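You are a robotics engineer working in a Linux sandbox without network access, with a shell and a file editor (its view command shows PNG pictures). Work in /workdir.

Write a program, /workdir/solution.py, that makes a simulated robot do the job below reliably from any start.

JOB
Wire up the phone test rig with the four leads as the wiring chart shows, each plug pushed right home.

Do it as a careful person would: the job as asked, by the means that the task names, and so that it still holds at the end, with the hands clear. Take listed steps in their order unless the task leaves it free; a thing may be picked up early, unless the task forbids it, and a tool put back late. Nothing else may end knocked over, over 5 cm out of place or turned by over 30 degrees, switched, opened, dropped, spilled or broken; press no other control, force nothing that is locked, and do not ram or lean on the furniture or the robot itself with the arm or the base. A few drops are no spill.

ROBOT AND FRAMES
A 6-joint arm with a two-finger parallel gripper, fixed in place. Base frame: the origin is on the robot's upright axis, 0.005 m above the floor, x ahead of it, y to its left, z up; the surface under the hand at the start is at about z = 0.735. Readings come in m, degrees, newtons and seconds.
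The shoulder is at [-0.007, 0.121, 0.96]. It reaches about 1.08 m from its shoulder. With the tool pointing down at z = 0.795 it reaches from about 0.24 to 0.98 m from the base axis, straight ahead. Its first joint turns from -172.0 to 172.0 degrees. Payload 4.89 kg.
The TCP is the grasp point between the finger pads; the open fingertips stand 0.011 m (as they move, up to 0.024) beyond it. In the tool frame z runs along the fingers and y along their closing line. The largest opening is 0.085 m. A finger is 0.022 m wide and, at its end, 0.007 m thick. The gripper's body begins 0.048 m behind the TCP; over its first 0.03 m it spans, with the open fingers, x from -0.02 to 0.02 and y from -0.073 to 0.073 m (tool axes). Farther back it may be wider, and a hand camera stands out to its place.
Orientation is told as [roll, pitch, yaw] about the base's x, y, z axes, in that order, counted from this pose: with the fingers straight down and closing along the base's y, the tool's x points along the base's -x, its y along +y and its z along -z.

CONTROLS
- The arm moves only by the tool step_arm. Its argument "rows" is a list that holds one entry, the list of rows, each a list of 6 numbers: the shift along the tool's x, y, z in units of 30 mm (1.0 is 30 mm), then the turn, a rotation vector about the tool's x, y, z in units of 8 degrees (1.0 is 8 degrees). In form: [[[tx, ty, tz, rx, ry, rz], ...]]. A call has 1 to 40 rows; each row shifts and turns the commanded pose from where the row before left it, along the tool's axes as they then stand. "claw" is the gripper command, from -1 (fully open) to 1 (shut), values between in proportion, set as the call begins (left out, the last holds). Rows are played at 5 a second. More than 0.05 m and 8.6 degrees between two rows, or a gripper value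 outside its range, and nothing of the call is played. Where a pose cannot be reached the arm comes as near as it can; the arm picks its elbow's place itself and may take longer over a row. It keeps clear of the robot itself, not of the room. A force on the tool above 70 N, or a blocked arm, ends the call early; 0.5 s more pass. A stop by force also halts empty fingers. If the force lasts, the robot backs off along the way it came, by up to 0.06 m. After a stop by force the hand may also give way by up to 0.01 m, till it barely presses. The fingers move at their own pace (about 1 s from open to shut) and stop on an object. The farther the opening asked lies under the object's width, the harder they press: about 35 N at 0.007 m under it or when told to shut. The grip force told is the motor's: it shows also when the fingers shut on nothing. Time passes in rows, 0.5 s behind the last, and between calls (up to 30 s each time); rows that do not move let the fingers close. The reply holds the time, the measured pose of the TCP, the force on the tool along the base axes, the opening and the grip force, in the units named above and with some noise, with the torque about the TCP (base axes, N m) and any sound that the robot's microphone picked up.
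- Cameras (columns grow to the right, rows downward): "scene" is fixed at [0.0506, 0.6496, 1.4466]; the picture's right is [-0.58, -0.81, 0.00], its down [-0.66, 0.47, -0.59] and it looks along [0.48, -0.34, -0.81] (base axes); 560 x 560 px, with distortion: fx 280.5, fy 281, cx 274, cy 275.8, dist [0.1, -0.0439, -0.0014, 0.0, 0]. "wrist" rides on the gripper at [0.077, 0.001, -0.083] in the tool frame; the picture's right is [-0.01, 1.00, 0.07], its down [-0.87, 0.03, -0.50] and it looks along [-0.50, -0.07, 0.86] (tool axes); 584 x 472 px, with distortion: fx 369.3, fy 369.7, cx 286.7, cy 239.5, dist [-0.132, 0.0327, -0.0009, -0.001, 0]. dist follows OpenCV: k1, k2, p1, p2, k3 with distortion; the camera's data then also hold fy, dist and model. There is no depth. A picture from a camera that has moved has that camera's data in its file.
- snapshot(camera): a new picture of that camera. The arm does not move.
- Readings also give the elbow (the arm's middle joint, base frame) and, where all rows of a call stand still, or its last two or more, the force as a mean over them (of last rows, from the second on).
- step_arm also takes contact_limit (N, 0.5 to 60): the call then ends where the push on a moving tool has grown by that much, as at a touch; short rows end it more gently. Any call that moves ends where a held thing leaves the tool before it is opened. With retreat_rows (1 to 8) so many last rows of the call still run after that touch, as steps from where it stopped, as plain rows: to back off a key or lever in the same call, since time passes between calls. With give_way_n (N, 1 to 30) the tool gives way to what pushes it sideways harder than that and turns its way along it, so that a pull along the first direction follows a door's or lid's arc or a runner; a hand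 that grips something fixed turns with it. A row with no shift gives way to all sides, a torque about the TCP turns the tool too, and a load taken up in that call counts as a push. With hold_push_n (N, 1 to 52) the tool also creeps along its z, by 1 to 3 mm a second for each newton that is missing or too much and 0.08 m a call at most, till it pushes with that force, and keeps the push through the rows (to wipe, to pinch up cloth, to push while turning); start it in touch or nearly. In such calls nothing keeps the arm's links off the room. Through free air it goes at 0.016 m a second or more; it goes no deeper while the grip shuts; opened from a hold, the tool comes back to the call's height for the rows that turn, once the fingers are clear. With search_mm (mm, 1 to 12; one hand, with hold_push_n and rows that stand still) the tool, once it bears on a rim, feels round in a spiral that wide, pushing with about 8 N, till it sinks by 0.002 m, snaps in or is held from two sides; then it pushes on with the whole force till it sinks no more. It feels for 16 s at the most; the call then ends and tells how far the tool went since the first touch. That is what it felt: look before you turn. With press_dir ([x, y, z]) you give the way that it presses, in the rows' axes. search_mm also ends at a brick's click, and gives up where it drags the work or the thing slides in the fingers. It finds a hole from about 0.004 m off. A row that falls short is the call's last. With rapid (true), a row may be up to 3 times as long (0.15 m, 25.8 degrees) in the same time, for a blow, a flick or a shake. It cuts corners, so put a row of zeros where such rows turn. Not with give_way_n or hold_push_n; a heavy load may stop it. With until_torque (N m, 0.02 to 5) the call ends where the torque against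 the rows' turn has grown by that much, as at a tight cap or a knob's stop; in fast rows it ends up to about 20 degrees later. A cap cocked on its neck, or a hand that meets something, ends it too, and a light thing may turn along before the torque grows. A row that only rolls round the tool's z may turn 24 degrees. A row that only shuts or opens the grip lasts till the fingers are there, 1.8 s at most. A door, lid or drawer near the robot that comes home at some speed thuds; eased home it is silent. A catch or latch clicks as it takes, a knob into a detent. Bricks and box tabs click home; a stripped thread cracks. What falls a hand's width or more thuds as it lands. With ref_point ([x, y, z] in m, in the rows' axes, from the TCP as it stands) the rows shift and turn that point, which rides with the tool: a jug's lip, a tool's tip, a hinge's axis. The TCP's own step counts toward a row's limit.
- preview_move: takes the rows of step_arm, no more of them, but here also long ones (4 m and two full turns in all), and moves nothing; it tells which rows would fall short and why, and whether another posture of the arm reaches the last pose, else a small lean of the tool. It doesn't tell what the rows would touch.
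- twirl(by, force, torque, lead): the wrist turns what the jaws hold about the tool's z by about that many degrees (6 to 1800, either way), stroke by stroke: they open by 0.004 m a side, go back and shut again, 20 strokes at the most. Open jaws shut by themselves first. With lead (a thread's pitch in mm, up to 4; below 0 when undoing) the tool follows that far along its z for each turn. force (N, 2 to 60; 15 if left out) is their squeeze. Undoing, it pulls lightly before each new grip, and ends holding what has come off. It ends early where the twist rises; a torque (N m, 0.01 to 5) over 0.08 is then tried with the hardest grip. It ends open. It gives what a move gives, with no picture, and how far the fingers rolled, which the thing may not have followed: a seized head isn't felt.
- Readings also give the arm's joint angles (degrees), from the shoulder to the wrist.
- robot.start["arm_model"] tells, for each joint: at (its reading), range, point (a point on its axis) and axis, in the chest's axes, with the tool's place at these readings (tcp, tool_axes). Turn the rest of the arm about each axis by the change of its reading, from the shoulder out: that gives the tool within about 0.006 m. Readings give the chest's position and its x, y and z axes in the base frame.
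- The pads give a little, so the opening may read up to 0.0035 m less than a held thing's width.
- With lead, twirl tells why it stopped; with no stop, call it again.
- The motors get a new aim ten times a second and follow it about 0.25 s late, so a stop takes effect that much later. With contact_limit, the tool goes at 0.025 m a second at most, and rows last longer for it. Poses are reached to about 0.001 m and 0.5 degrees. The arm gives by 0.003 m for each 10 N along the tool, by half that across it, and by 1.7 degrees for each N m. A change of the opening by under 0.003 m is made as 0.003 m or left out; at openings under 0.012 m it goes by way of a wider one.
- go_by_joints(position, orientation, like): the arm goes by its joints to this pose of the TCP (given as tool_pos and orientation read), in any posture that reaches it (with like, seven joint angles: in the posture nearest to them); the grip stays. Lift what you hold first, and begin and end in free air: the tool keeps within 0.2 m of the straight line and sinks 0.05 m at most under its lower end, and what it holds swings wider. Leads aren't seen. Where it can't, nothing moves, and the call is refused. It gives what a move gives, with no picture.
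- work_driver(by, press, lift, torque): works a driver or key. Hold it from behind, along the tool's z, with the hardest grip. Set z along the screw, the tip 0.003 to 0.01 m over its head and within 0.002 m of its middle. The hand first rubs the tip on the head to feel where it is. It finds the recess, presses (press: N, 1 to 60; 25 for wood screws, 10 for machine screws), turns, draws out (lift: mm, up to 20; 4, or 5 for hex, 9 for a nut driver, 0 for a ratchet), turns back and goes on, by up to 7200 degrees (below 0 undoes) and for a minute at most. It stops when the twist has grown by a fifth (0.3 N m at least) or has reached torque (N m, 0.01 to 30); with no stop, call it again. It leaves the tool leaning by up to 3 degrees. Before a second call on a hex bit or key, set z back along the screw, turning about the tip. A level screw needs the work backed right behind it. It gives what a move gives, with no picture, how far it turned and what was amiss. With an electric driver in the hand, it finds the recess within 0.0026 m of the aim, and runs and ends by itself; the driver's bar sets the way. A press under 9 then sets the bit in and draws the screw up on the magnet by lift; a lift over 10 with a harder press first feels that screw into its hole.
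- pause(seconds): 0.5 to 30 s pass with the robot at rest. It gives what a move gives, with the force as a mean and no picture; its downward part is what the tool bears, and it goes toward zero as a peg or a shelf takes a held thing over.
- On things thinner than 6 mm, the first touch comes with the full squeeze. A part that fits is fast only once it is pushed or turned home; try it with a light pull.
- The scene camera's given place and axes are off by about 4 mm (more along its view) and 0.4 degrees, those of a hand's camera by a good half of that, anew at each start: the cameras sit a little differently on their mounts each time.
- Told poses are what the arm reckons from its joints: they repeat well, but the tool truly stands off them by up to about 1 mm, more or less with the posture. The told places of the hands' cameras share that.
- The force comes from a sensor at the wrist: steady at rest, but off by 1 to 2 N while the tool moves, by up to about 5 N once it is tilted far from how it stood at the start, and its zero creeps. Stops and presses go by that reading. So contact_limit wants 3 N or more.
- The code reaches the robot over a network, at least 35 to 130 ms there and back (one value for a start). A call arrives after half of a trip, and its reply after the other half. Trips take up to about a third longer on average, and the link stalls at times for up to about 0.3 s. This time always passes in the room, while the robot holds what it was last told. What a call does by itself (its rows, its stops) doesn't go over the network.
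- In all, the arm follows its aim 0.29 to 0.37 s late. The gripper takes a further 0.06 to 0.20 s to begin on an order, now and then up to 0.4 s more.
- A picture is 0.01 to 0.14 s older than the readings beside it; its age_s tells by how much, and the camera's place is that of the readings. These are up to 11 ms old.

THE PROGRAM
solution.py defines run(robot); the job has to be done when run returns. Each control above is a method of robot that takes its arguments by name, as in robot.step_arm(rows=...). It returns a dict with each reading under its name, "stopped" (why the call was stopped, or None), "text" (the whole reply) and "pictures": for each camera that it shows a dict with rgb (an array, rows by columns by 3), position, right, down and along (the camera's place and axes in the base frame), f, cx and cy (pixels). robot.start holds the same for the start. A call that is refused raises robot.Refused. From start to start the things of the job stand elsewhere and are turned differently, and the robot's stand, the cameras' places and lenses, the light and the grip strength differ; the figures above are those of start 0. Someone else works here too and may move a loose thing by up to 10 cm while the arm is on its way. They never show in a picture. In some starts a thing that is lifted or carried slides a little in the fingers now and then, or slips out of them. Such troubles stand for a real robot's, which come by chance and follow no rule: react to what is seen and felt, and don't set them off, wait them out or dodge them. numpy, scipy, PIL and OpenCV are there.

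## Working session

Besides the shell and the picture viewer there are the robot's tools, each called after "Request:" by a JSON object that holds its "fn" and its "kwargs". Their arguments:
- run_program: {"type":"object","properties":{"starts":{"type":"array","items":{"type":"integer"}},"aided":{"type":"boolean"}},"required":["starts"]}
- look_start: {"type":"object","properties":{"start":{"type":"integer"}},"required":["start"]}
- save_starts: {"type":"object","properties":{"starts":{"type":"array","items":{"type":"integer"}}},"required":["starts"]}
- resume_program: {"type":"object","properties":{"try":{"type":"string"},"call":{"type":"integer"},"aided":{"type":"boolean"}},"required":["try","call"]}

Start 0 reads:
t: 0.0
tool_pos: [0.3767, 0.3282, 1.0357]
orientation: [0.0, 0.0, 0.0]
force: [0.0, 0.0, 0.0]
wrist_torque: [0.0, 0.0, 0.0]
gripper_width: 0.0851
grasp_force: 0.1
joint angles: [28.9, -5.7, 0.0, 111.2, 105.6, 90.0, 28.9]
elbow: [0.02, -0.0141, 1.3829]
chest position: [0.0, -0.0, 0.9601]
chest axes: [[1.0, 0.0, 0.0], [0.0, 1.0, 0.0], [0.0, 0.0, 1.0]]
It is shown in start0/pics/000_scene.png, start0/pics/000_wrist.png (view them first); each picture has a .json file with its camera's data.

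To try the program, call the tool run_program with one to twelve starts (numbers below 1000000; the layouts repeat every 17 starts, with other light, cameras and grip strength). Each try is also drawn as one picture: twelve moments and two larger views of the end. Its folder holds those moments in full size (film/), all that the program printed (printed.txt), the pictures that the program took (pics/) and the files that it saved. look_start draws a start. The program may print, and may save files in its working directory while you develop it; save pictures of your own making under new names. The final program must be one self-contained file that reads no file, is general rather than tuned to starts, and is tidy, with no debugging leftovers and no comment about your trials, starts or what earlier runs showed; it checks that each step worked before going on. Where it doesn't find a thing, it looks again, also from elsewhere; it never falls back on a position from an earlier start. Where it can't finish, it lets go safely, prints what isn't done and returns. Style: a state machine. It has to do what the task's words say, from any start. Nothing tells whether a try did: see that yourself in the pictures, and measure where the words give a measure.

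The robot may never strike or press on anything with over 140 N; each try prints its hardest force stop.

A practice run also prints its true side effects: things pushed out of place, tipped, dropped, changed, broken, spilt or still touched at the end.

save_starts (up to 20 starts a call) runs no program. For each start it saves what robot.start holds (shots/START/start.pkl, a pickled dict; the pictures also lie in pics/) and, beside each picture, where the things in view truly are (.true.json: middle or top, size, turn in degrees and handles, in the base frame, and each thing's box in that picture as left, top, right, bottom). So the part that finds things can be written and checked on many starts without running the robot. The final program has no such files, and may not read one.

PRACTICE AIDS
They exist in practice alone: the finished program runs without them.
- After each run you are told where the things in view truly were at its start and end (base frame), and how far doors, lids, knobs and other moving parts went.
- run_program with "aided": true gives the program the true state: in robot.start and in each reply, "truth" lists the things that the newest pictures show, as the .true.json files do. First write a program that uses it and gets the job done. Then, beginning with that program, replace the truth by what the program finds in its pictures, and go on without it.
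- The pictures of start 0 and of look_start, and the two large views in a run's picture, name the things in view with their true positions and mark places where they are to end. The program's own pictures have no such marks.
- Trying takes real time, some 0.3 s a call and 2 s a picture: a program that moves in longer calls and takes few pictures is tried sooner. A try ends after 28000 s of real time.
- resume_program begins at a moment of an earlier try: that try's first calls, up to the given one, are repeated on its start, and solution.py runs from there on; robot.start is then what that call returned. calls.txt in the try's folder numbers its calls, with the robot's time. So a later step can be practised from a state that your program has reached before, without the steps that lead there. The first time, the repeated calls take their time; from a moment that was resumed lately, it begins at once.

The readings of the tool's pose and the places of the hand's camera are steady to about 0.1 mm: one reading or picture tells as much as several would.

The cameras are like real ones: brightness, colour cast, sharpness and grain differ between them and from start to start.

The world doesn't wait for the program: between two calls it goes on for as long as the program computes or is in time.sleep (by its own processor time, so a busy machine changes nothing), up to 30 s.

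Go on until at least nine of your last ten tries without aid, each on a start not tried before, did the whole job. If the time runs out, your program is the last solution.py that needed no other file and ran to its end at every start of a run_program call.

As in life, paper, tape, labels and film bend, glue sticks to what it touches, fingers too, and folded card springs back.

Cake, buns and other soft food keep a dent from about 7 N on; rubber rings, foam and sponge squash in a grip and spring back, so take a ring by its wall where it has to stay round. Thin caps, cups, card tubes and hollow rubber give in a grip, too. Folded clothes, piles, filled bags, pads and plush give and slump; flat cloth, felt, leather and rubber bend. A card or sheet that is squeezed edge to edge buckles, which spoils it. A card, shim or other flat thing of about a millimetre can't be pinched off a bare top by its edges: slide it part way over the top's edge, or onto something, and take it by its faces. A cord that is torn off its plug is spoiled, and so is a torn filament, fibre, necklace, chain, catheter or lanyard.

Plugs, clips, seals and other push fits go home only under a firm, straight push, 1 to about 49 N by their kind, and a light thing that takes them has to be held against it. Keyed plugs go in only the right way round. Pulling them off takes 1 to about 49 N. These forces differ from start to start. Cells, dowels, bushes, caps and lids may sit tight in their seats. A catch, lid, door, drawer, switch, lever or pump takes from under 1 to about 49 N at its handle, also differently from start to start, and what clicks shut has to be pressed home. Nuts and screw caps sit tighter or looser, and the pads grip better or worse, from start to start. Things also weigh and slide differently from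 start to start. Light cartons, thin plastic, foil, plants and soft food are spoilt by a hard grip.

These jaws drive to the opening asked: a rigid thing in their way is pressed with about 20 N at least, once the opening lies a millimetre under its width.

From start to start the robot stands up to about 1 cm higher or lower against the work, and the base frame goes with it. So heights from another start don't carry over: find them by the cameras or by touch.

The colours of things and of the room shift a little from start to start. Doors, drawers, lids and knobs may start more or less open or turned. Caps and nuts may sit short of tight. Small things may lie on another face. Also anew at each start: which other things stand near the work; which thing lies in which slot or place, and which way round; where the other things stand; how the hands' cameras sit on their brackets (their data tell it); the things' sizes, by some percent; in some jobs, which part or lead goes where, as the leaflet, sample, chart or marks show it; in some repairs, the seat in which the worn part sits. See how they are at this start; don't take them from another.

```bash
cd /workdir; ls -laR . | head -50; cat start0/pics/*.json; nproc; python3 -c "import cv2, scipy, numpy, sys; print(cv2.__version__, scipy.__version__, numpy.__version__, sys.version)"
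```

```text
.:
total 16
drwxr-xr-x  4 agent agent 4096 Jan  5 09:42 .
drwxr-xr-x 22 root  root  4096 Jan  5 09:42 ..
drwxr-xr-x  2 agent agent 4096 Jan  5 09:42 pics
drwxr-xr-x  3 agent agent 4096 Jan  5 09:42 start0

./pics:
total 8
drwxr-xr-x 2 agent agent 4096 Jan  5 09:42 .
drwxr-xr-x 4 agent agent 4096 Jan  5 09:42 ..

./start0:
total 12
drwxr-xr-x 3 agent agent 4096 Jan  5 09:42 .
drwxr-xr-x 4 agent agent 4096 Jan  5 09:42 ..
drwxr-xr-x 2 agent agent 4096 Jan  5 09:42 pics

./start0/pics:
total 852
drwxr-xr-x 2 agent agent   4096 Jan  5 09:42 .
drwxr-xr-x 3 agent agent   4096 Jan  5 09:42 ..
-rw-r--r-- 1 agent agent    270 Jan  1  1970 000_scene.json
-rw-r--r-- 1 agent agent 478668 Jan  1  1970 000_scene.png
-rw-r--r-- 1 agent agent    275 Jan  1  1970 000_wrist.json
-rw-r--r-- 1 agent agent 376026 Jan  1  1970 000_wrist.png
{"position": [0.0506, 0.6496, 1.4466], "right": [-0.5838, -0.8119, 0.0], "down": [-0.6576, 0.4728, -0.5865], "along": [0.4762, -0.3424, -0.8099], "f": 280.5, "cx": 274.0, "cy": 275.8, "fy": 281.0, "dist": [0.1, -0.0439, -0.0014, 0.0, 0], "model": "radial", "age_s": 0.1}{"position": [0.2983, 0.3292, 1.119], "right": [0.011, 0.9973, -0.0737], "down": [0.8665, 0.0273, 0.4985], "along": [0.4991, -0.0693, -0.8638], "f": 369.3, "cx": 286.7, "cy": 239.5, "fy": 369.7, "dist": [-0.132, 0.0327, -0.0009, -0.001, 0], "model": "radial", "age_s": 0.022}2
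4.12.0 1.16.1 2.3.5 3.13.15 (main, Aug  5 2026, 12:25:43) [GCC 15.3.0]
```

View /workdir/start0/pics/000_scene.png

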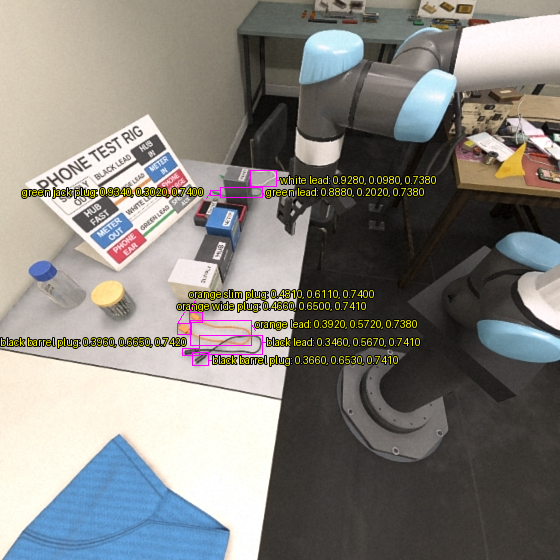

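View /workdir/start0/pics/000_wrist.png

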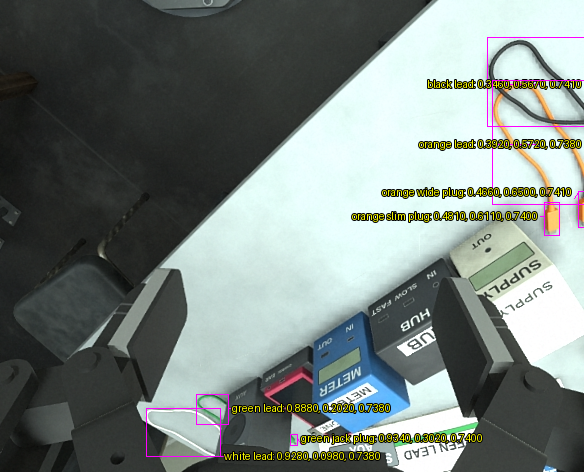

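Request:
{"fn": "save_starts", "kwargs": {"starts": [0,1,2,3,4,5,6,7,8,9,10,11,12,13,14,15,16]}}

```text
shots/0: start.pkl, pics/000_scene.true.json, pics/000_wrist.true.json
shots/1: start.pkl, pics/000_scene.true.json, pics/000_wrist.true.json
shots/2: start.pkl, pics/000_scene.true.json, pics/000_wrist.true.json
shots/3: start.pkl, pics/000_scene.true.json, pics/000_wrist.true.json
shots/4: start.pkl, pics/000_scene.true.json, pics/000_wrist.true.json
shots/5: start.pkl, pics/000_scene.true.json, pics/000_wrist.true.json
shots/6: start.pkl, pics/000_scene.true.json, pics/000_wrist.true.json
shots/7: start.pkl, pics/000_scene.true.json, pics/000_wrist.true.json
shots/8: start.pkl, pics/000_scene.true.json, pics/000_wrist.true.json
shots/9: start.pkl, pics/000_scene.true.json, pics/000_wrist.true.json
shots/10: start.pkl, pics/000_scene.true.json, pics/000_wrist.true.json
shots/11: start.pkl, pics/000_scene.true.json, pics/000_wrist.true.json
shots/12: start.pkl, pics/000_scene.true.json, pics/000_wrist.true.json
shots/13: start.pkl, pics/000_scene.true.json, pics/000_wrist.true.json
shots/14: start.pkl, pics/000_scene.true.json, pics/000_wrist.true.json
shots/15: start.pkl, pics/000_scene.true.json, pics/000_wrist.true.json
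shots/16: start.pkl, pics/000_scene.true.json, pics/000_wrist.true.json
```

```bash
cd /workdir; ls -la shots/0 shots/0/pics; cat shots/0/pics/*.true.json; python3 -c "
import pickle
d=pickle.load(open('shots/0/start.pkl','rb'))
for k,v in d.items():
    if k!='pictures': print(k, ':', v)
for c,p in d['pictures'].items():
    print(c, {k:(v if k!='rgb' else v.shape) for k,v in p.items()})
"
```

```text
shots/0:
total 1744
drwxr-xr-x  3 agent agent    4096 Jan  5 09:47 .
drwxr-xr-x 19 agent agent    4096 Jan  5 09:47 ..
drwxr-xr-x  2 agent agent    4096 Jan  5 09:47 pics
-rw-r--r--  1 agent agent 1770639 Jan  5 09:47 start.pkl

shots/0/pics:
total 876
drwxr-xr-x 2 agent agent   4096 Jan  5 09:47 .
drwxr-xr-x 3 agent agent   4096 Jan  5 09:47 ..
-rw-r--r-- 1 agent agent    270 Jan  1  1970 000_scene.json
-rw-r--r-- 1 agent agent 488641 Jan  1  1970 000_scene.png
-rw-r--r-- 1 agent agent   1735 Jan  1  1970 000_scene.true.json
-rw-r--r-- 1 agent agent    275 Jan  1  1970 000_wrist.json
-rw-r--r-- 1 agent agent 379800 Jan  1  1970 000_wrist.png
-rw-r--r-- 1 agent agent   1675 Jan  1  1970 000_wrist.true.json
{"time_s": 0.0, "things": [{"name": "black lead", "centre": [0.346, 0.567, 0.741], "corners": [[0.327, 0.499, 0.74], [0.387, 0.646, 0.744], [0.387, 0.646, 0.744], [0.298, 0.521, 0.737]], "top_z": 0.745, "box": [199, 335, 262, 354]}, {"name": "black barrel plug", "centre": [0.396, 0.665, 0.742], "size": [0.012, 0.012, 0.046], "yaw": -26.0, "tilt": 85, "foot_top_z": [0.734, 0.751], "box": [182, 348, 199, 355]}, {"name": "black barrel plug", "centre": [0.366, 0.653, 0.741], "size": [0.012, 0.012, 0.046], "yaw": 5.0, "tilt": 90, "foot_top_z": [0.734, 0.748], "box": [192, 352, 208, 365]}, {"name": "orange lead", "centre": [0.392, 0.572, 0.738], "corners": [[0.36, 0.512, 0.737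], [0.463, 0.604, 0.74], [0.447, 0.643, 0.741], [0.336, 0.536, 0.737]], "top_z": 0.741, "box": [190, 320, 251, 345]}, {"name": "orange wide plug", "centre": [0.466, 0.65, 0.741], "size": [0.018, 0.011, 0.045], "yaw": -68.0, "tilt": 90, "foot_top_z": [0.735, 0.746], "box": [177, 323, 191, 334]}, {"name": "orange slim plug", "centre": [0.481, 0.611, 0.74], "size": [0.014, 0.009, 0.042], "yaw": -68.0, "tilt": 90, "foot_top_z": [0.735, 0.744], "box": [189, 312, 202, 322]}, {"name": "white lead", "centre": [0.928, 0.098, 0.738], "corners": [[0.916, 0.034, 0.737], [1.023, 0.153, 0.74], [0.919, 0.174, 0.741], [0.877, 0.11, 0.737]], "top_z": 0.741, "box": [250, 170, 276, 186]}, {"name": "green lead", "centre": [0.888, 0.202, 0.738], "corners": [[0.98, 0.219, 0.74], [0.914, 0.292, 0.74], [0.829, 0.171, 0.737], [0.852, 0.142, 0.737]], "top_z": 0.74, "box": [220, 187, 262, 197]}, {"name": "green jack plug", "centre": [0.934, 0.302, 0.74], "size": [0.01, 0.01, 0.05], "yaw": -64.0, "tilt": 90, "foot_top_z": [0.735, 0.745], "box": [210, 190, 220, 195]}]}{"time_s": 0.0, "things": [{"name": "black lead", "centre": [0.346, 0.567, 0.741], "corners": [[0.327, 0.499, 0.74], [0.387, 0.646, 0.744], [0.387, 0.646, 0.744], [0.298, 0.521, 0.737]], "top_z": 0.745, "box": [487, 37, 595, 126]}, {"name": "black barrel plug", "centre": [0.396, 0.665, 0.742], "size": [0.012, 0.012, 0.046], "yaw": -26.0, "tilt": 85, "foot_top_z": [0.734, 0.751]}, {"name": "black barrel plug", "centre": [0.366, 0.653, 0.741], "size": [0.012, 0.012, 0.046], "yaw": 5.0, "tilt": 90, "foot_top_z": [0.734, 0.748]}, {"name": "orange lead", "centre": [0.392, 0.572, 0.738], "corners": [[0.36, 0.512, 0.737], [0.463, 0.604, 0.74], [0.447, 0.643, 0.741], [0.336, 0.536, 0.737]], "top_z": 0.741, "box": [492, 80, 590, 204]}, {"name":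 "orange wide plug", "centre": [0.466, 0.65, 0.741], "size": [0.018, 0.011, 0.045], "yaw": -68.0, "tilt": 90, "foot_top_z": [0.735, 0.746], "box": [578, 191, 598, 227]}, {"name": "orange slim plug", "centre": [0.481, 0.611, 0.74], "size": [0.014, 0.009, 0.042], "yaw": -68.0, "tilt": 90, "foot_top_z": [0.735, 0.744], "box": [544, 202, 559, 235]}, {"name": "white lead", "centre": [0.928, 0.098, 0.738], "corners": [[0.916, 0.034, 0.737], [1.023, 0.153, 0.74], [0.919, 0.174, 0.741], [0.877, 0.11, 0.737]], "top_z": 0.741, "box": [146, 408, 220, 456]}, {"name": "green lead", "centre": [0.888, 0.202, 0.738], "corners": [[0.98, 0.219, 0.74], [0.914, 0.292, 0.74], [0.829, 0.171, 0.737], [0.852, 0.142, 0.737]], "top_z": 0.74, "box": [196, 394, 228, 424]}, {"name": "green jack plug", "centre": [0.934, 0.302, 0.74], "size": [0.01, 0.01, 0.05], "yaw": -64.0, "tilt": 90, "foot_top_z": [0.735, 0.745], "box": [290, 434, 297, 445]}]}stopped : None
text : t: 0.0
tool_pos: [0.3767, 0.3282, 1.0357]
orientation: [0.0, 0.0, 0.0]
force: [0.0, 0.0, 0.0]
wrist_torque: [0.0, 0.0, 0.0]
gripper_width: 0.0851
grasp_force: 0.1
joint angles: [28.9, -5.7, 0.0, 111.2, 105.6, 90.0, 28.9]
elbow: [0.02, -0.0141, 1.3829]
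chest position: [0.0, -0.0, 0.9601]
chest axes: [[1.0, 0.0, 0.0], [0.0, 1.0, 0.0], [0.0, 0.0, 1.0]]
t : 0.0
tool_pos : [0.3767, 0.3282, 1.0357]
orientation : [0.0, 0.0, 0.0]
force : [0.0, 0.0, 0.0]
wrist_torque : [0.0, 0.0, 0.0]
gripper_width : 0.0851
grasp_force : 0.1
joint angles : [28.9, -5.7, 0.0, 111.2, 105.6, 90.0, 28.9]
elbow : [0.02, -0.0141, 1.3829]
chest position : [0.0, -0.0, 0.9601]
chest axes : [[1.0, 0.0, 0.0], [0.0, 1.0, 0.0], [0.0, 0.0, 1.0]]
arm_model : {'at': [28.91, -5.67, 0.0, 111.24, 105.62, 89.99, 28.95], 'range': [[-170.0, 170.0], [-95.0, 112.0], [0.0, 0.0], [2.0, 164.0], [-66.0, 273.0], [-170.0, 170.0], [-175.0, 175.0]], 'point': [[0.06, 0.0, 0.0], [-0.0067, 0.1208, 0.0], [-0.0067, 0.1208, 0.0], [0.0198, -0.0142, 0.4229], [0.3504, 0.1684, 0.3177], [0.289, 0.2796, 0.3177], [0.3766, 0.328, 0.2178]], 'axis': [[0.0, 0.0, 1.0], [-0.4835, 0.8753, 0.0], [0.0, 0.0, 0.0], [-0.4835, 0.8753, 0.0], [0.4835, -0.8753, 0.0], [-0.8753, -0.4835, -0.0009], [0.0007, 0.0006, -1.0]], 'slides': [False, False, False, False, False, False, False], 'tcp': [0.3767, 0.3281, 0.0758], 'tool_axes': [[-1.0, 0.0006, -0.0007], [0.0006, 1.0, 0.0006], [0.0007, 0.0006, -1.0]]}
scene {'position': array([0.0506, 0.6496, 1.4466]), 'right': array([-0.5838, -0.8119,  0.    ]), 'down': array([-0.6576,  0.4728, -0.5865]), 'along': array([ 0.4762, -0.3424, -0.8099]), 'f': 280.5, 'cx': 274.0, 'cy': 275.8, 'fy': 281.0, 'dist': array([ 0.1   , -0.0439, -0.0014,  0.    ,  0.    ]), 'model': 'radial', 'age_s': 0.1, 'rgb': (560, 560, 3)}
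wrist {'position': array([0.2983, 0.3292, 1.119 ]), 'right': array([ 0.011 ,  0.9973, -0.0737]), 'down': array([0.8665, 0.0273, 0.4985]), 'along': array([ 0.4991, -0.0693, -0.8638]), 'f': 369.3, 'cx': 286.7, 'cy': 239.5, 'fy': 369.7, 'dist': array([-0.132 ,  0.0327, -0.0009, -0.001 ,  0.    ]), 'model': 'radial', 'age_s': 0.022, 'rgb': (472, 584, 3)}
```

```bash
cd /workdir; mkdir -p v; python3 -c "
import pickle, numpy as np, cv2, json
from PIL import Image
S=[];W=[]
for s in range(17):
    d=pickle.load(open(f'shots/{s}/start.pkl','rb'))
    print(s, d['tool_pos'], d['orientation'], d['joint angles'], d['chest position'])
    for c,L in (('scene',S),('wrist',W)):
        p=d['pictures'][c]
        print('   ',c,p['rgb'].shape,p['position'],p['along'],p['f'],p['dist'])
        L.append(p['rgb'])
    T={}
    for c in ('scene','wrist'):
        for t in json.load(open(f'shots/{s}/pics/000_{c}.true.json'))['things']:
            T[(t['name'],tuple(t['centre']))]=t
    for k,t in T.items(): print('      ',k,t.get('size'),t.get('yaw'),t.get('tilt'),t.get('foot_top_z'))
for i in range(0,17,6):
    ims=[cv2.resize(x,(560,560)) for x in S[i:i+6]]
    while len(ims)<6: ims.append(np.zeros_like(ims[0]))
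    Image.fromarray(np.vstack([np.hstack(ims[:3]),np.hstack(ims[3:])])).save(f'v/sc{i}.png')
    ims=[cv2.resize(x,(584,472)) for x in W[i:i+6]]
    while len(ims)<6: ims.append(np.zeros_like(ims[0]))
    Image.fromarray(np.vstack([np.hstack(ims[:3]),np.hstack(ims[3:])])).save(f'v/wr{i}.png')
"
```

```text
0 [0.3767, 0.3282, 1.0357] [0.0, 0.0, 0.0] [28.9, -5.7, 0.0, 111.2, 105.6, 90.0, 28.9] [0.0, -0.0, 0.9601]
    scene (560, 560, 3) [0.0506 0.6496 1.4466] [ 0.4762 -0.3424 -0.8099] 280.5 [ 0.1    -0.0439 -0.0014  0.      0.    ]
    wrist (472, 584, 3) [0.2983 0.3292 1.119 ] [ 0.4991 -0.0693 -0.8638] 369.3 [-0.132   0.0327 -0.0009 -0.001   0.    ]
       ('black lead', (0.346, 0.567, 0.741)) None None None None
       ('black barrel plug', (0.396, 0.665, 0.742)) [0.012, 0.012, 0.046] -26.0 85 [0.734, 0.751]
       ('black barrel plug', (0.366, 0.653, 0.741)) [0.012, 0.012, 0.046] 5.0 90 [0.734, 0.748]
       ('orange lead', (0.392, 0.572, 0.738)) None None None None
       ('orange wide plug', (0.466, 0.65, 0.741)) [0.018, 0.011, 0.045] -68.0 90 [0.735, 0.746]
       ('orange slim plug', (0.481, 0.611, 0.74)) [0.014, 0.009, 0.042] -68.0 90 [0.735, 0.744]
       ('white lead', (0.928, 0.098, 0.738)) None None None None
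       ('green lead', (0.888, 0.202, 0.738)) None None None None
       ('green jack plug', (0.934, 0.302, 0.74)) [0.01, 0.01, 0.05] -64.0 90 [0.735, 0.745]
1 [0.2353, 0.4818, 1.1296] [0.0, 0.0, 0.0] [54.9, 0.4, 0.0, 91.5, 92.0, 90.0, 54.9] [0.0, -0.0002, 0.9599]
    scene (560, 560, 3) [ 0.0507 -0.4991  1.4438] [ 0.5266  0.7236 -0.4463] 232.4 [ 0.1    -0.024  -0.0002 -0.0001  0.    ]
    wrist (472, 584, 3) [0.1585 0.4814 1.2122] [ 0.3739  0.0652 -0.9252] 341.0 [-0.1263  0.0371  0.0002  0.001   0.    ]
       ('black lead', (0.334, 0.703, 0.734)) None None None None
       ('black barrel plug', (0.403, 0.782, 0.737)) [0.012, 0.012, 0.046] -47.0 90 [0.731, 0.743]
       ('black barrel plug', (0.419, 0.761, 0.737)) [0.012, 0.012, 0.046] -41.0 90 [0.731, 0.743]
       ('orange lead', (0.268, 0.465, 0.734)) None None None None
       ('orange wide plug', (0.274, 0.59, 0.737)) [0.018, 0.011, 0.045] -13.0 90 [0.731, 0.742]
       ('orange slim plug', (0.379, 0.495, 0.736)) [0.014, 0.009, 0.042] -54.0 90 [0.731, 0.74]
       ('white lead', (0.883, 0.148, 0.734)) None None None None
       ('white wide plug', (0.868, 0.252, 0.737)) [0.018, 0.011, 0.045] -3.0 90 [0.731, 0.742]
       ('green lead', (0.737, 0.135, 0.734)) None None None None
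       ('green jack plug', (0.823, 0.203, 0.736)) [0.01, 0.01, 0.05] -57.0 90 [0.731, 0.741]
       ('green jack plug', (0.825, 0.185, 0.736)) [0.01, 0.01, 0.05] -47.0 90 [0.731, 0.741]
2 [0.5207, 0.209, 1.0974] [0.0, -0.1, 0.0] [9.1, -0.2, 0.0, 96.9, 96.8, 90.1, 9.1] [-0.0, -0.0, 0.9601]
    scene (560, 560, 3) [0.4    0.4995 1.4486] [ 0.029  -0.3592 -0.9328] 217.6 [ 0.1    -0.0128 -0.0016  0.0004  0.    ]
    wrist (472, 584, 3) [0.4436 0.21   1.1804] [ 0.4453  0.0145 -0.8952] 381.7 [-0.0838  0.0088  0.0004  0.0012  0.    ]
       ('black lead', (0.524, 0.552, 0.74)) None None None None
       ('black barrel plug', (0.584, 0.627, 0.743)) [0.012, 0.012, 0.046] -64.0 90 [0.737, 0.75]
       ('black barrel plug', (0.611, 0.617, 0.743)) [0.012, 0.012, 0.046] -56.0 90 [0.736, 0.75]
       ('orange lead', (0.681, 0.503, 0.742)) None None None None
       ('orange wide plug', (0.732, 0.508, 0.743)) [0.018, 0.011, 0.045] -26.0 90 [0.737, 0.748]
       ('orange slim plug', (0.753, 0.46, 0.742)) [0.014, 0.009, 0.042] -53.0 90 [0.737, 0.746]
       ('white lead', (0.982, -0.091, 0.739)) None None None None
       ('white wide plug', (0.969, 0.005, 0.743)) [0.018, 0.011, 0.045] -15.0 90 [0.737, 0.748]
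       ('white slim plug', (1.027, 0.015, 0.742)) [0.014, 0.009, 0.042] -13.0 90 [0.737, 0.746]
       ('green lead', (0.94, -0.015, 0.741)) None None None None
3 [0.169, 0.4278, 1.1288] [0.0, 0.0, 0.0] [58.0, -9.6, 0.0, 100.8, 91.1, 90.0, 58.0] [0.0, 0.0002, 0.9601]
    scene (560, 560, 3) [ 0.0508 -0.6479  1.4555] [ 0.3377  0.8703 -0.3586] 256.5 [ 0.1    -0.0392  0.0002  0.0005  0.    ]
    wrist (472, 584, 3) [0.0893 0.4275 1.2139] [ 0.3765 -0.0061 -0.9264] 396.3 [-0.1236  0.0237 -0.0007 -0.0003  0.    ]
       ('black lead', (0.156, 0.668, 0.744)) None None None None
       ('black barrel plug', (0.193, 0.766, 0.747)) [0.012, 0.012, 0.046] -39.0 90 [0.741, 0.753]
       ('black barrel plug', (0.221, 0.747, 0.747)) [0.012, 0.012, 0.046] -25.0 90 [0.741, 0.753]
       ('orange lead', (0.253, 0.686, 0.744)) None None None None
       ('orange wide plug', (0.293, 0.784, 0.747)) [0.018, 0.011, 0.045] -39.0 90 [0.741, 0.752]
       ('orange slim plug', (0.348, 0.74, 0.746)) [0.014, 0.009, 0.042] -52.0 90 [0.741, 0.75]
       ('white lead', (0.778, 0.221, 0.744)) None None None None
       ('green lead', (0.683, 0.161, 0.744)) None None None None
       ('green jack plug', (0.665, 0.265, 0.746)) [0.01, 0.01, 0.05] 15.0 90 [0.741, 0.751]
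       ('green jack plug', (0.682, 0.263, 0.746)) [0.01, 0.01, 0.05] 23.0 90 [0.741, 0.751]
4 [0.1199, 0.5581, 1.1182] [-0.2, 0.2, -0.1] [70.0, 7.4, 0.0, 85.7, 92.8, 89.9, 70.1] [-0.0, -0.0002, 0.96]
    scene (560, 560, 3) [0.2202 0.6495 1.4482] [ 0.1041 -0.4439 -0.89  ] 203.2 [ 0.1    -0.0152 -0.0005 -0.0001  0.    ]
    wrist (472, 584, 3) [0.0348 0.5568 1.2045] [ 0.3972 -0.0714 -0.915 ] 315.8 [-0.1107  0.0409 -0.0004  0.0008  0.    ]
       ('black lead', (0.139, 0.527, 0.74)) None None None None
       ('black barrel plug', (0.176, 0.626, 0.743)) [0.012, 0.012, 0.046] -36.0 90 [0.737, 0.749]
       ('black barrel plug', (0.195, 0.612, 0.743)) [0.012, 0.012, 0.046] -18.0 90 [0.737, 0.749]
       ('orange lead', (0.483, 0.525, 0.741)) None None None None
       ('orange wide plug', (0.464, 0.572, 0.742)) [0.018, 0.011, 0.045] -100.0 90 [0.737, 0.748]
       ('orange slim plug', (0.535, 0.624, 0.741)) [0.014, 0.009, 0.042] -33.0 90 [0.737, 0.746]
       ('white lead', (0.752, 0.159, 0.739)) None None None None
       ('white wide plug', (0.86, 0.197, 0.742)) [0.018, 0.011, 0.045] -90.0 90 [0.737, 0.748]
       ('white slim plug', (0.829, 0.176, 0.741)) [0.014, 0.009, 0.042] -45.0 90 [0.737, 0.746]
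       ('green lead', (0.655, -0.024, 0.739)) None None None None
       ('green jack plug', (0.613, 0.075, 0.742)) [0.01, 0.01, 0.05] 7.0 90 [0.737, 0.747]
       ('green jack plug', (0.671, 0.085, 0.742)) [0.01, 0.01, 0.05] 17.0 90 [0.737, 0.747]
5 [0.641, 0.0693, 1.1248] [0.1, 0.1, 0.0] [-6.5, 10.6, 0.0, 81.0, 91.5, 90.0, -6.5] [-0.0, 0.0001, 0.96]
    scene (560, 560, 3) [0.4005 0.6496 1.2859] [ 0.4301 -0.3132 -0.8467] 205.5 [ 0.1    -0.0257 -0.0003 -0.0008  0.    ]
    wrist (472, 584, 3) [0.5658 0.0725 1.2078] [ 0.3866 -0.0417 -0.9213] 374.2 [-0.0952  0.0162 -0.     -0.0023  0.    ]
       ('black lead', (0.418, 0.576, 0.737)) None None None None
       ('black barrel plug', (0.447, 0.682, 0.74)) [0.012, 0.012, 0.046] -31.0 90 [0.734, 0.746]
       ('black barrel plug', (0.501, 0.643, 0.74)) [0.012, 0.012, 0.046] -36.0 90 [0.734, 0.746]
       ('orange lead', (0.554, 0.569, 0.738)) None None None None
       ('orange wide plug', (0.6, 0.595, 0.739)) [0.018, 0.011, 0.045] -11.0 90 [0.734, 0.745]
       ('orange slim plug', (0.641, 0.586, 0.738)) [0.014, 0.009, 0.042] -11.0 90 [0.734, 0.743]
       ('white lead', (0.758, -0.082, 0.737)) None None None None
       ('white wide plug', (0.785, 0.018, 0.739)) [0.018, 0.011, 0.045] -39.0 90 [0.734, 0.745]
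       ('white slim plug', (0.833, -0.006, 0.738)) [0.014, 0.009, 0.042] -30.0 90 [0.734, 0.743]
       ('green lead', (0.848, 0.182, 0.789)) None None None None
       ('green jack plug', (0.912, 0.15, 0.739)) [0.01, 0.01, 0.05] -68.0 90 [0.733, 0.745]
6 [0.5589, -0.0371, 1.0488] [0.0, 0.0, 0.1] [-19.8, 0.2, 0.0, 103.7, 103.9, 90.0, -19.9] [-0.0001, -0.0, 0.96]
    scene (560, 560, 3) [ 0.4002 -0.6488  1.2847] [ 0.1588  0.9349 -0.3173] 243.1 [ 0.1    -0.0258 -0.0013  0.0014  0.    ]
    wrist (472, 584, 3) [ 0.4822 -0.0418  1.1318] [ 0.4349 -0.0106 -0.9004] 384.1 [-0.1152  0.0429 -0.0007  0.0022  0.    ]
       ('black lead', (0.228, 0.548, 0.735)) None None None None
       ('orange lead', (0.329, 0.518, 0.735)) None None None None
       ('white lead', (0.782, 0.149, 0.736)) None None None None
       ('white wide plug', (0.853, 0.233, 0.738)) [0.018, 0.011, 0.045] -52.0 90 [0.732, 0.743]
       ('white slim plug', (0.871, 0.192, 0.737)) [0.014, 0.009, 0.042] -45.0 90 [0.732, 0.742]
       ('green lead', (0.856, 0.174, 0.735)) None None None None
7 [0.2965, 0.3993, 1.1087] [0.1, 0.0, -0.2] [42.5, -6.3, 0.0, 101.0, 94.7, 89.9, 42.7] [0.0001, -0.0, 0.9599]
    scene (560, 560, 3) [0.2207 0.6495 1.3003] [ 0.5147 -0.4152 -0.7501] 213.4 [ 0.0646  0.0027 -0.003  -0.0012  0.    ]
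    wrist (472, 584, 3) [0.2119 0.398  1.1946] [ 0.4595 -0.0439 -0.8871] 333.9 [-0.0999  0.0367  0.0007  0.0011  0.    ]
       ('black lead', (0.456, 0.709, 0.752)) None None None None
       ('black barrel plug', (0.515, 0.801, 0.755)) [0.012, 0.012, 0.046] -56.0 90 [0.749, 0.761]
       ('black barrel plug', (0.573, 0.719, 0.755)) [0.012, 0.012, 0.046] -76.0 90 [0.749, 0.761]
       ('orange lead', (0.319, 0.568, 0.751)) None None None None
       ('orange wide plug', (0.377, 0.655, 0.754)) [0.018, 0.011, 0.045] -71.0 90 [0.749, 0.76]
       ('orange slim plug', (0.439, 0.57, 0.753)) [0.014, 0.009, 0.042] -78.0 90 [0.749, 0.758]
       ('white lead', (0.885, 0.111, 0.751)) None None None None
       ('white wide plug', (0.958, 0.185, 0.754)) [0.018, 0.011, 0.045] -82.0 90 [0.749, 0.76]
       ('green jack plug', (0.877, 0.258, 0.754)) [0.01, 0.01, 0.05] 0.0 90 [0.748, 0.759]
       ('green jack plug', (0.948, 0.246, 0.754)) [0.01, 0.01, 0.05] -17.0 89 [0.748, 0.76]
8 [0.3891, 0.474, 1.0899] [0.0, 0.0, 0.0] [41.8, 9.8, 0.0, 87.1, 96.9, 90.0, 41.8] [-0.0001, 0.0001, 0.9597]
    scene (560, 560, 3) [ 0.0503 -0.4988  1.4533] [ 0.2333  0.9137 -0.3327] 237.7 [ 0.058  -0.014   0.0009  0.0024  0.    ]
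    wrist (472, 584, 3) [0.306  0.4724 1.177 ] [ 0.369   0.0664 -0.9271] 365.3 [-0.1313  0.0342 -0.0014  0.001   0.    ]
       ('black lead', (0.22, 0.617, 0.745)) None None None None
       ('black barrel plug', (0.304, 0.682, 0.748)) [0.012, 0.012, 0.046] -48.0 87 [0.74, 0.755]
       ('black barrel plug', (0.283, 0.692, 0.747)) [0.012, 0.012, 0.046] -34.0 90 [0.741, 0.753]
       ('orange lead', (0.184, 0.507, 0.744)) None None None None
       ('orange wide plug', (0.248, 0.592, 0.747)) [0.018, 0.011, 0.045] -48.0 90 [0.741, 0.752]
       ('orange slim plug', (0.26, 0.57, 0.746)) [0.014, 0.009, 0.042] -34.0 90 [0.741, 0.75]
       ('white lead', (0.751, 0.128, 0.744)) None None None None
       ('white wide plug', (0.777, 0.23, 0.747)) [0.018, 0.011, 0.045] -26.0 90 [0.741, 0.752]
       ('white slim plug', (0.814, 0.211, 0.746)) [0.014, 0.009, 0.042] -26.0 90 [0.741, 0.75]
       ('green lead', (0.64, 0.076, 0.744)) None None None None
       ('green jack plug', (0.604, 0.178, 0.746)) [0.01, 0.01, 0.05] 5.0 90 [0.741, 0.751]
       ('green jack plug', (0.68, 0.179, 0.746)) [0.01, 0.01, 0.05] -30.0 90 [0.741, 0.751]
       ('wiring chart', (0.593, 0.65, 0.874)) [0.42, 0.193, 0.266] -27.0 0 [0.741, 1.007]
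9 [0.3018, 0.3613, 1.0615] [0.0, 0.0, 0.0] [38.3, -9.6, 0.0, 110.7, 101.1, 90.0, 38.3] [0.0001, -0.0001, 0.9601]
    scene (560, 560, 3) [0.2203 0.6495 1.4601] [ 0.2621 -0.3979 -0.8792] 275.4 [ 0.0773 -0.0217  0.0002  0.0006  0.    ]
    wrist (472, 584, 3) [0.2247 0.3604 1.1441] [ 0.4782  0.0348 -0.8776] 350.7 [-0.0954  0.0236 -0.0001  0.0001  0.    ]
       ('black lead', (0.437, 0.598, 0.752)) None None None None
       ('black barrel plug', (0.459, 0.688, 0.755)) [0.012, 0.012, 0.046] -26.0 90 [0.748, 0.761]
       ('black barrel plug', (0.522, 0.679, 0.755)) [0.012, 0.012, 0.046] -42.0 90 [0.749, 0.761]
       ('orange lead', (0.436, 0.477, 0.751)) None None None None
       ('orange wide plug', (0.468, 0.571, 0.754)) [0.018, 0.011, 0.045] -38.0 90 [0.749, 0.76]
       ('orange slim plug', (0.519, 0.551, 0.753)) [0.014, 0.009, 0.042] -37.0 90 [0.749, 0.758]
       ('white lead', (0.823, -0.13, 0.75)) None None None None
       ('white wide plug', (0.802, -0.026, 0.754)) [0.018, 0.011, 0.045] -6.0 90 [0.749, 0.76]
       ('white slim plug', (0.875, -0.033, 0.753)) [0.014, 0.009, 0.042] -20.0 90 [0.749, 0.758]
       ('green lead', (0.61, 0.08, 0.751)) None None None None
       ('green jack plug', (0.675, 0.162, 0.754)) [0.01, 0.01, 0.05] -55.0 90 [0.749, 0.759]
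       ('green jack plug', (0.712, 0.128, 0.754)) [0.01, 0.01, 0.05] -55.0 90 [0.749, 0.759]
10 [0.5674, 0.3075, 1.1041] [0.0, 0.0, 0.0] [18.2, 11.9, 0.0, 82.5, 94.3, 90.0, 18.2] [-0.0001, -0.0001, 0.9598]
    scene (560, 560, 3) [0.2202 0.4997 1.4531] [ 0.1366 -0.2303 -0.9635] 199.5 [ 0.1    -0.0237 -0.0002  0.0011  0.    ]
    wrist (472, 584, 3) [0.4928 0.3075 1.1838] [ 0.421  0.014 -0.907] 403.6 [-0.0922  0.0022 -0.0001  0.0003  0.    ]
       ('black lead', (0.331, 0.646, 0.746)) None None None None
       ('black barrel plug', (0.322, 0.756, 0.748)) [0.012, 0.012, 0.046] -12.0 90 [0.741, 0.755]
       ('black barrel plug', (0.393, 0.734, 0.748)) [0.012, 0.012, 0.046] -1.0 90 [0.741, 0.754]
       ('orange lead', (0.254, 0.59, 0.744)) None None None None
       ('orange wide plug', (0.355, 0.66, 0.747)) [0.018, 0.011, 0.045] -57.0 90 [0.742, 0.753]
       ('orange slim plug', (0.347, 0.549, 0.746)) [0.014, 0.009, 0.042] -91.0 90 [0.742, 0.751]
       ('white lead', (0.815, 0.083, 0.744)) None None None None
       ('white wide plug', (0.842, 0.2, 0.747)) [0.018, 0.011, 0.045] -41.0 90 [0.742, 0.753]
       ('white slim plug', (0.895, 0.13, 0.746)) [0.014, 0.009, 0.042] -10.0 90 [0.742, 0.751]
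       ('green lead', (0.552, 0.091, 0.744)) None None None None
       ('green jack plug', (0.557, 0.214, 0.747)) [0.01, 0.01, 0.05] -18.0 90 [0.742, 0.752]
       ('green jack plug', (0.669, 0.128, 0.747)) [0.01, 0.01, 0.05] -58.0 90 [0.742, 0.752]
       ('wiring chart', (0.763, 0.483, 0.87)) [0.405, 0.186, 0.256] -21.0 0 [0.742, 0.998]
11 [0.3019, 0.473, 1.1203] [0.1, -0.1, 0.0] [48.3, 3.0, 0.0, 90.3, 93.4, 90.0, 48.3] [-0.0001, -0.0, 0.9599]
    scene (560, 560, 3) [ 0.0506 -0.499   1.4518] [ 0.4722  0.801  -0.368 ] 272.5 [ 0.0693 -0.0253  0.0006  0.0016  0.    ]
    wrist (472, 584, 3) [0.2184 0.4687 1.2005] [ 0.4663  0.0031 -0.8847] 382.9 [-0.1148  0.0207 -0.0013 -0.0003  0.    ]
       ('black lead', (0.483, 0.524, 0.743)) None None None None
       ('black barrel plug', (0.46, 0.634, 0.746)) [0.012, 0.012, 0.046] -5.0 90 [0.74, 0.752]
       ('black barrel plug', (0.56, 0.611, 0.746)) [0.012, 0.012, 0.046] -32.0 90 [0.74, 0.752]
       ('orange lead', (0.415, 0.248, 0.742)) None None None None
       ('orange wide plug', (0.467, 0.342, 0.745)) [0.018, 0.011, 0.045] -42.0 90 [0.74, 0.751]
       ('orange slim plug', (0.526, 0.273, 0.744)) [0.014, 0.009, 0.042] -72.0 90 [0.74, 0.749]
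       ('white lead', (0.862, -0.012, 0.745)) None None None None
       ('white wide plug', (0.924, 0.023, 0.747)) [0.018, 0.011, 0.045] -52.0 83 [0.739, 0.755]
       ('white slim plug', (0.966, -0.01, 0.744)) [0.014, 0.009, 0.042] -135.0 90 [0.74, 0.749]
       ('green lead', (0.801, -0.081, 0.743)) None None None None
       ('green jack plug', (0.822, 0.026, 0.745)) [0.01, 0.01, 0.05] -26.0 90 [0.74, 0.75]
       ('green jack plug', (0.884, -0.004, 0.745)) [0.01, 0.01, 0.05] -37.0 89 [0.739, 0.751]
12 [0.5079, 0.2424, 1.1238] [0.0, -0.1, 0.0] [13.2, 0.0, 0.0, 92.9, 92.9, 90.0, 13.1] [-0.0001, 0.0001, 0.9601]
    scene (560, 560, 3) [0.4    0.6495 1.4582] [ 0.0507 -0.4091 -0.9111] 187.8 [ 0.1    -0.0198  0.0005  0.0002  0.    ]
    wrist (472, 584, 3) [0.4274 0.2422 1.2071] [ 0.3651  0.0111 -0.9309] 351.8 [-0.1449  0.0376 -0.0002  0.0009  0.    ]
       ('black lead', (0.266, 0.625, 0.75)) None None None None
       ('black barrel plug', (0.291, 0.734, 0.753)) [0.012, 0.012, 0.046] -53.0 90 [0.746, 0.759]
       ('black barrel plug', (0.394, 0.636, 0.753)) [0.012, 0.012, 0.046] -75.0 90 [0.747, 0.759]
       ('orange lead', (0.157, 0.536, 0.749)) None None None None
       ('orange wide plug', (0.215, 0.56, 0.752)) [0.018, 0.011, 0.045] -107.0 90 [0.747, 0.758]
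       ('orange slim plug', (0.277, 0.565, 0.751)) [0.014, 0.009, 0.042] -66.0 90 [0.747, 0.756]
       ('white lead', (0.793, 0.084, 0.749)) None None None None
       ('white wide plug', (0.826, 0.169, 0.752)) [0.018, 0.011, 0.045] -46.0 90 [0.747, 0.758]
       ('white slim plug', (0.861, 0.173, 0.751)) [0.014, 0.009, 0.042] -32.0 90 [0.747, 0.756]
       ('green lead', (0.737, 0.203, 0.749)) None None None None
       ('green jack plug', (0.81, 0.296, 0.752)) [0.01, 0.01, 0.05] -47.0 90 [0.747, 0.757]
       ('green jack plug', (0.851, 0.196, 0.752)) [0.01, 0.01, 0.05] -79.0 90 [0.746, 0.757]
13 [0.5604, 0.0161, 1.0629] [0.0, -0.1, 0.0] [-13.7, -0.2, 0.0, 102.0, 101.9, 90.0, -13.6] [-0.0001, 0.0002, 0.9599]
    scene (560, 560, 3) [0.4001 0.6493 1.4447] [ 0.0126 -0.5385 -0.8425] 211.2 [ 0.1    -0.0263  0.0006 -0.0011  0.    ]
    wrist (472, 584, 3) [0.4778 0.0179 1.1471] [ 0.4629  0.0135 -0.8864] 370.8 [-0.0812  0.0342  0.0011  0.0014  0.    ]
       ('black lead', (0.409, 0.64, 0.736)) None None None None
       ('black barrel plug', (0.457, 0.719, 0.739)) [0.012, 0.012, 0.046] -21.0 90 [0.733, 0.745]
       ('black barrel plug', (0.496, 0.705, 0.739)) [0.012, 0.012, 0.046] -21.0 90 [0.733, 0.745]
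       ('orange lead', (0.27, 0.502, 0.735)) None None None None
       ('orange wide plug', (0.291, 0.619, 0.738)) [0.018, 0.011, 0.045] -16.0 90 [0.733, 0.744]
       ('orange slim plug', (0.36, 0.552, 0.737)) [0.014, 0.009, 0.042] -33.0 90 [0.733, 0.742]
       ('white lead', (0.865, 0.137, 0.735)) None None None None
       ('white wide plug', (0.84, 0.232, 0.738)) [0.018, 0.011, 0.045] -39.0 90 [0.733, 0.744]
       ('white slim plug', (0.962, 0.219, 0.737)) [0.014, 0.009, 0.042] -42.0 90 [0.733, 0.742]
       ('green lead', (0.849, 0.322, 0.736)) None None None None
       ('green jack plug', (0.878, 0.427, 0.738)) [0.01, 0.01, 0.05] 11.0 90 [0.732, 0.743]
       ('green jack plug', (0.87, 0.399, 0.741)) [0.01, 0.01, 0.05] -48.0 97 [0.733, 0.749]
14 [0.5503, -0.1041, 1.1167] [0.0, 0.0, 0.0] [-27.5, -1.1, 0.0, 95.0, 93.9, 90.0, -27.5] [0.0, 0.0, 0.9599]
    scene (560, 560, 3) [0.0527 0.6481 1.2816] [ 0.6338 -0.4432 -0.634 ] 254.4 [ 0.1    -0.0406  0.0013  0.0003  0.    ]
    wrist (472, 584, 3) [ 0.4753 -0.1043  1.1967] [ 0.4432  0.052  -0.895 ] 340.3 [-0.0954  0.024  -0.0008 -0.0007  0.    ]
       ('black lead', (0.307, 0.624, 0.734)) None None None None
       ('black barrel plug', (0.381, 0.643, 0.737)) [0.012, 0.012, 0.046] -88.0 89 [0.731, 0.744]
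       ('black barrel plug', (0.404, 0.69, 0.737)) [0.012, 0.012, 0.046] -55.0 90 [0.731, 0.743]
       ('orange lead', (0.287, 0.383, 0.734)) None None None None
       ('orange wide plug', (0.276, 0.488, 0.737)) [0.018, 0.011, 0.045] 1.0 90 [0.731, 0.742]
       ('orange slim plug', (0.329, 0.48, 0.736)) [0.014, 0.009, 0.042] -17.0 90 [0.731, 0.74]
       ('white lead', (0.864, 0.015, 0.732)) None None None None
       ('white wide plug', (0.864, 0.129, 0.737)) [0.018, 0.011, 0.045] -10.0 90 [0.731, 0.742]
       ('white slim plug', (0.882, 0.096, 0.736)) [0.014, 0.009, 0.042] 23.0 90 [0.731, 0.74]
       ('green lead', (0.747, 0.121, 0.734)) None None None None
       ('green jack plug', (0.824, 0.189, 0.736)) [0.01, 0.01, 0.05] -82.0 90 [0.731, 0.741]
15 [0.6207, 0.0847, 1.1294] [0.0, 0.0, 0.0] [-5.1, 8.0, 0.0, 83.4, 91.4, 90.0, -5.1] [0.0, -0.0, 0.9599]
    scene (560, 560, 3) [0.4003 0.4997 1.4493] [ 0.2335 -0.2698 -0.9342] 173.6 [ 0.0837 -0.0119  0.0023 -0.0014  0.    ]
    wrist (472, 584, 3) [0.5418 0.0832 1.2135] [ 0.4686  0.0544 -0.8817] 397.7 [-1.349e-01  3.880e-02 -1.000e-04 -3.000e-04  0.000e+00]
       ('black lead', (0.23, 0.629, 0.741)) None None None None
       ('black barrel plug', (0.256, 0.732, 0.744)) [0.012, 0.012, 0.046] -11.0 90 [0.738, 0.75]
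       ('black barrel plug', (0.302, 0.705, 0.744)) [0.012, 0.012, 0.046] -33.0 90 [0.738, 0.75]
       ('orange lead', (0.466, 0.607, 0.752)) None None None None
       ('orange wide plug', (0.399, 0.686, 0.743)) [0.018, 0.011, 0.045] 2.0 90 [0.738, 0.749]
       ('orange slim plug', (0.441, 0.683, 0.742)) [0.014, 0.009, 0.042] -2.0 90 [0.738, 0.747]
       ('white lead', (0.873, 0.088, 0.737)) None None None None
       ('white wide plug', (0.795, 0.162, 0.743)) [0.018, 0.011, 0.045] 28.0 90 [0.738, 0.749]
       ('white slim plug', (0.888, 0.205, 0.742)) [0.014, 0.009, 0.042] 4.0 90 [0.738, 0.747]
       ('green lead', (0.756, 0.243, 0.74)) None None None None
       ('green jack plug', (0.836, 0.32, 0.743)) [0.01, 0.01, 0.05] -70.0 90 [0.738, 0.748]
       ('green jack plug', (0.833, 0.301, 0.743)) [0.01, 0.01, 0.05] -59.0 90 [0.738, 0.748]
16 [0.391, 0.329, 1.0987] [0.0, 0.0, 0.0] [28.1, -5.8, 0.0, 102.0, 96.2, 90.0, 28.1] [0.0001, 0.0001, 0.9599]
    scene (560, 560, 3) [0.051  0.4996 1.2969] [ 0.784 -0.288 -0.55 ] 248.5 [ 0.0924 -0.0358  0.001   0.0005  0.    ]
    wrist (472, 584, 3) [0.3072 0.3293 1.1819] [ 0.4542 -0.0276 -0.8905] 388.4 [-0.1285  0.0265  0.0009 -0.0003  0.    ]
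       ('black lead', (0.437, 0.569, 0.747)) None None None None
       ('black barrel plug', (0.422, 0.677, 0.75)) [0.012, 0.012, 0.046] -1.0 90 [0.744, 0.757]
       ('black barrel plug', (0.498, 0.661, 0.75)) [0.012, 0.012, 0.046] -18.0 90 [0.744, 0.757]
       ('orange lead', (0.5, 0.515, 0.747)) None None None None
       ('orange wide plug', (0.544, 0.574, 0.75)) [0.018, 0.011, 0.045] -45.0 90 [0.744, 0.755]
       ('orange slim plug', (0.568, 0.612, 0.749)) [0.014, 0.009, 0.042] -4.0 90 [0.744, 0.753]
       ('white lead', (0.803, -0.023, 0.748)) None None None None
       ('green lead', (0.891, 0.129, 0.747)) None None None None
       ('green jack plug', (0.969, 0.207, 0.749)) [0.01, 0.01, 0.05] -84.0 90 [0.744, 0.755]
```

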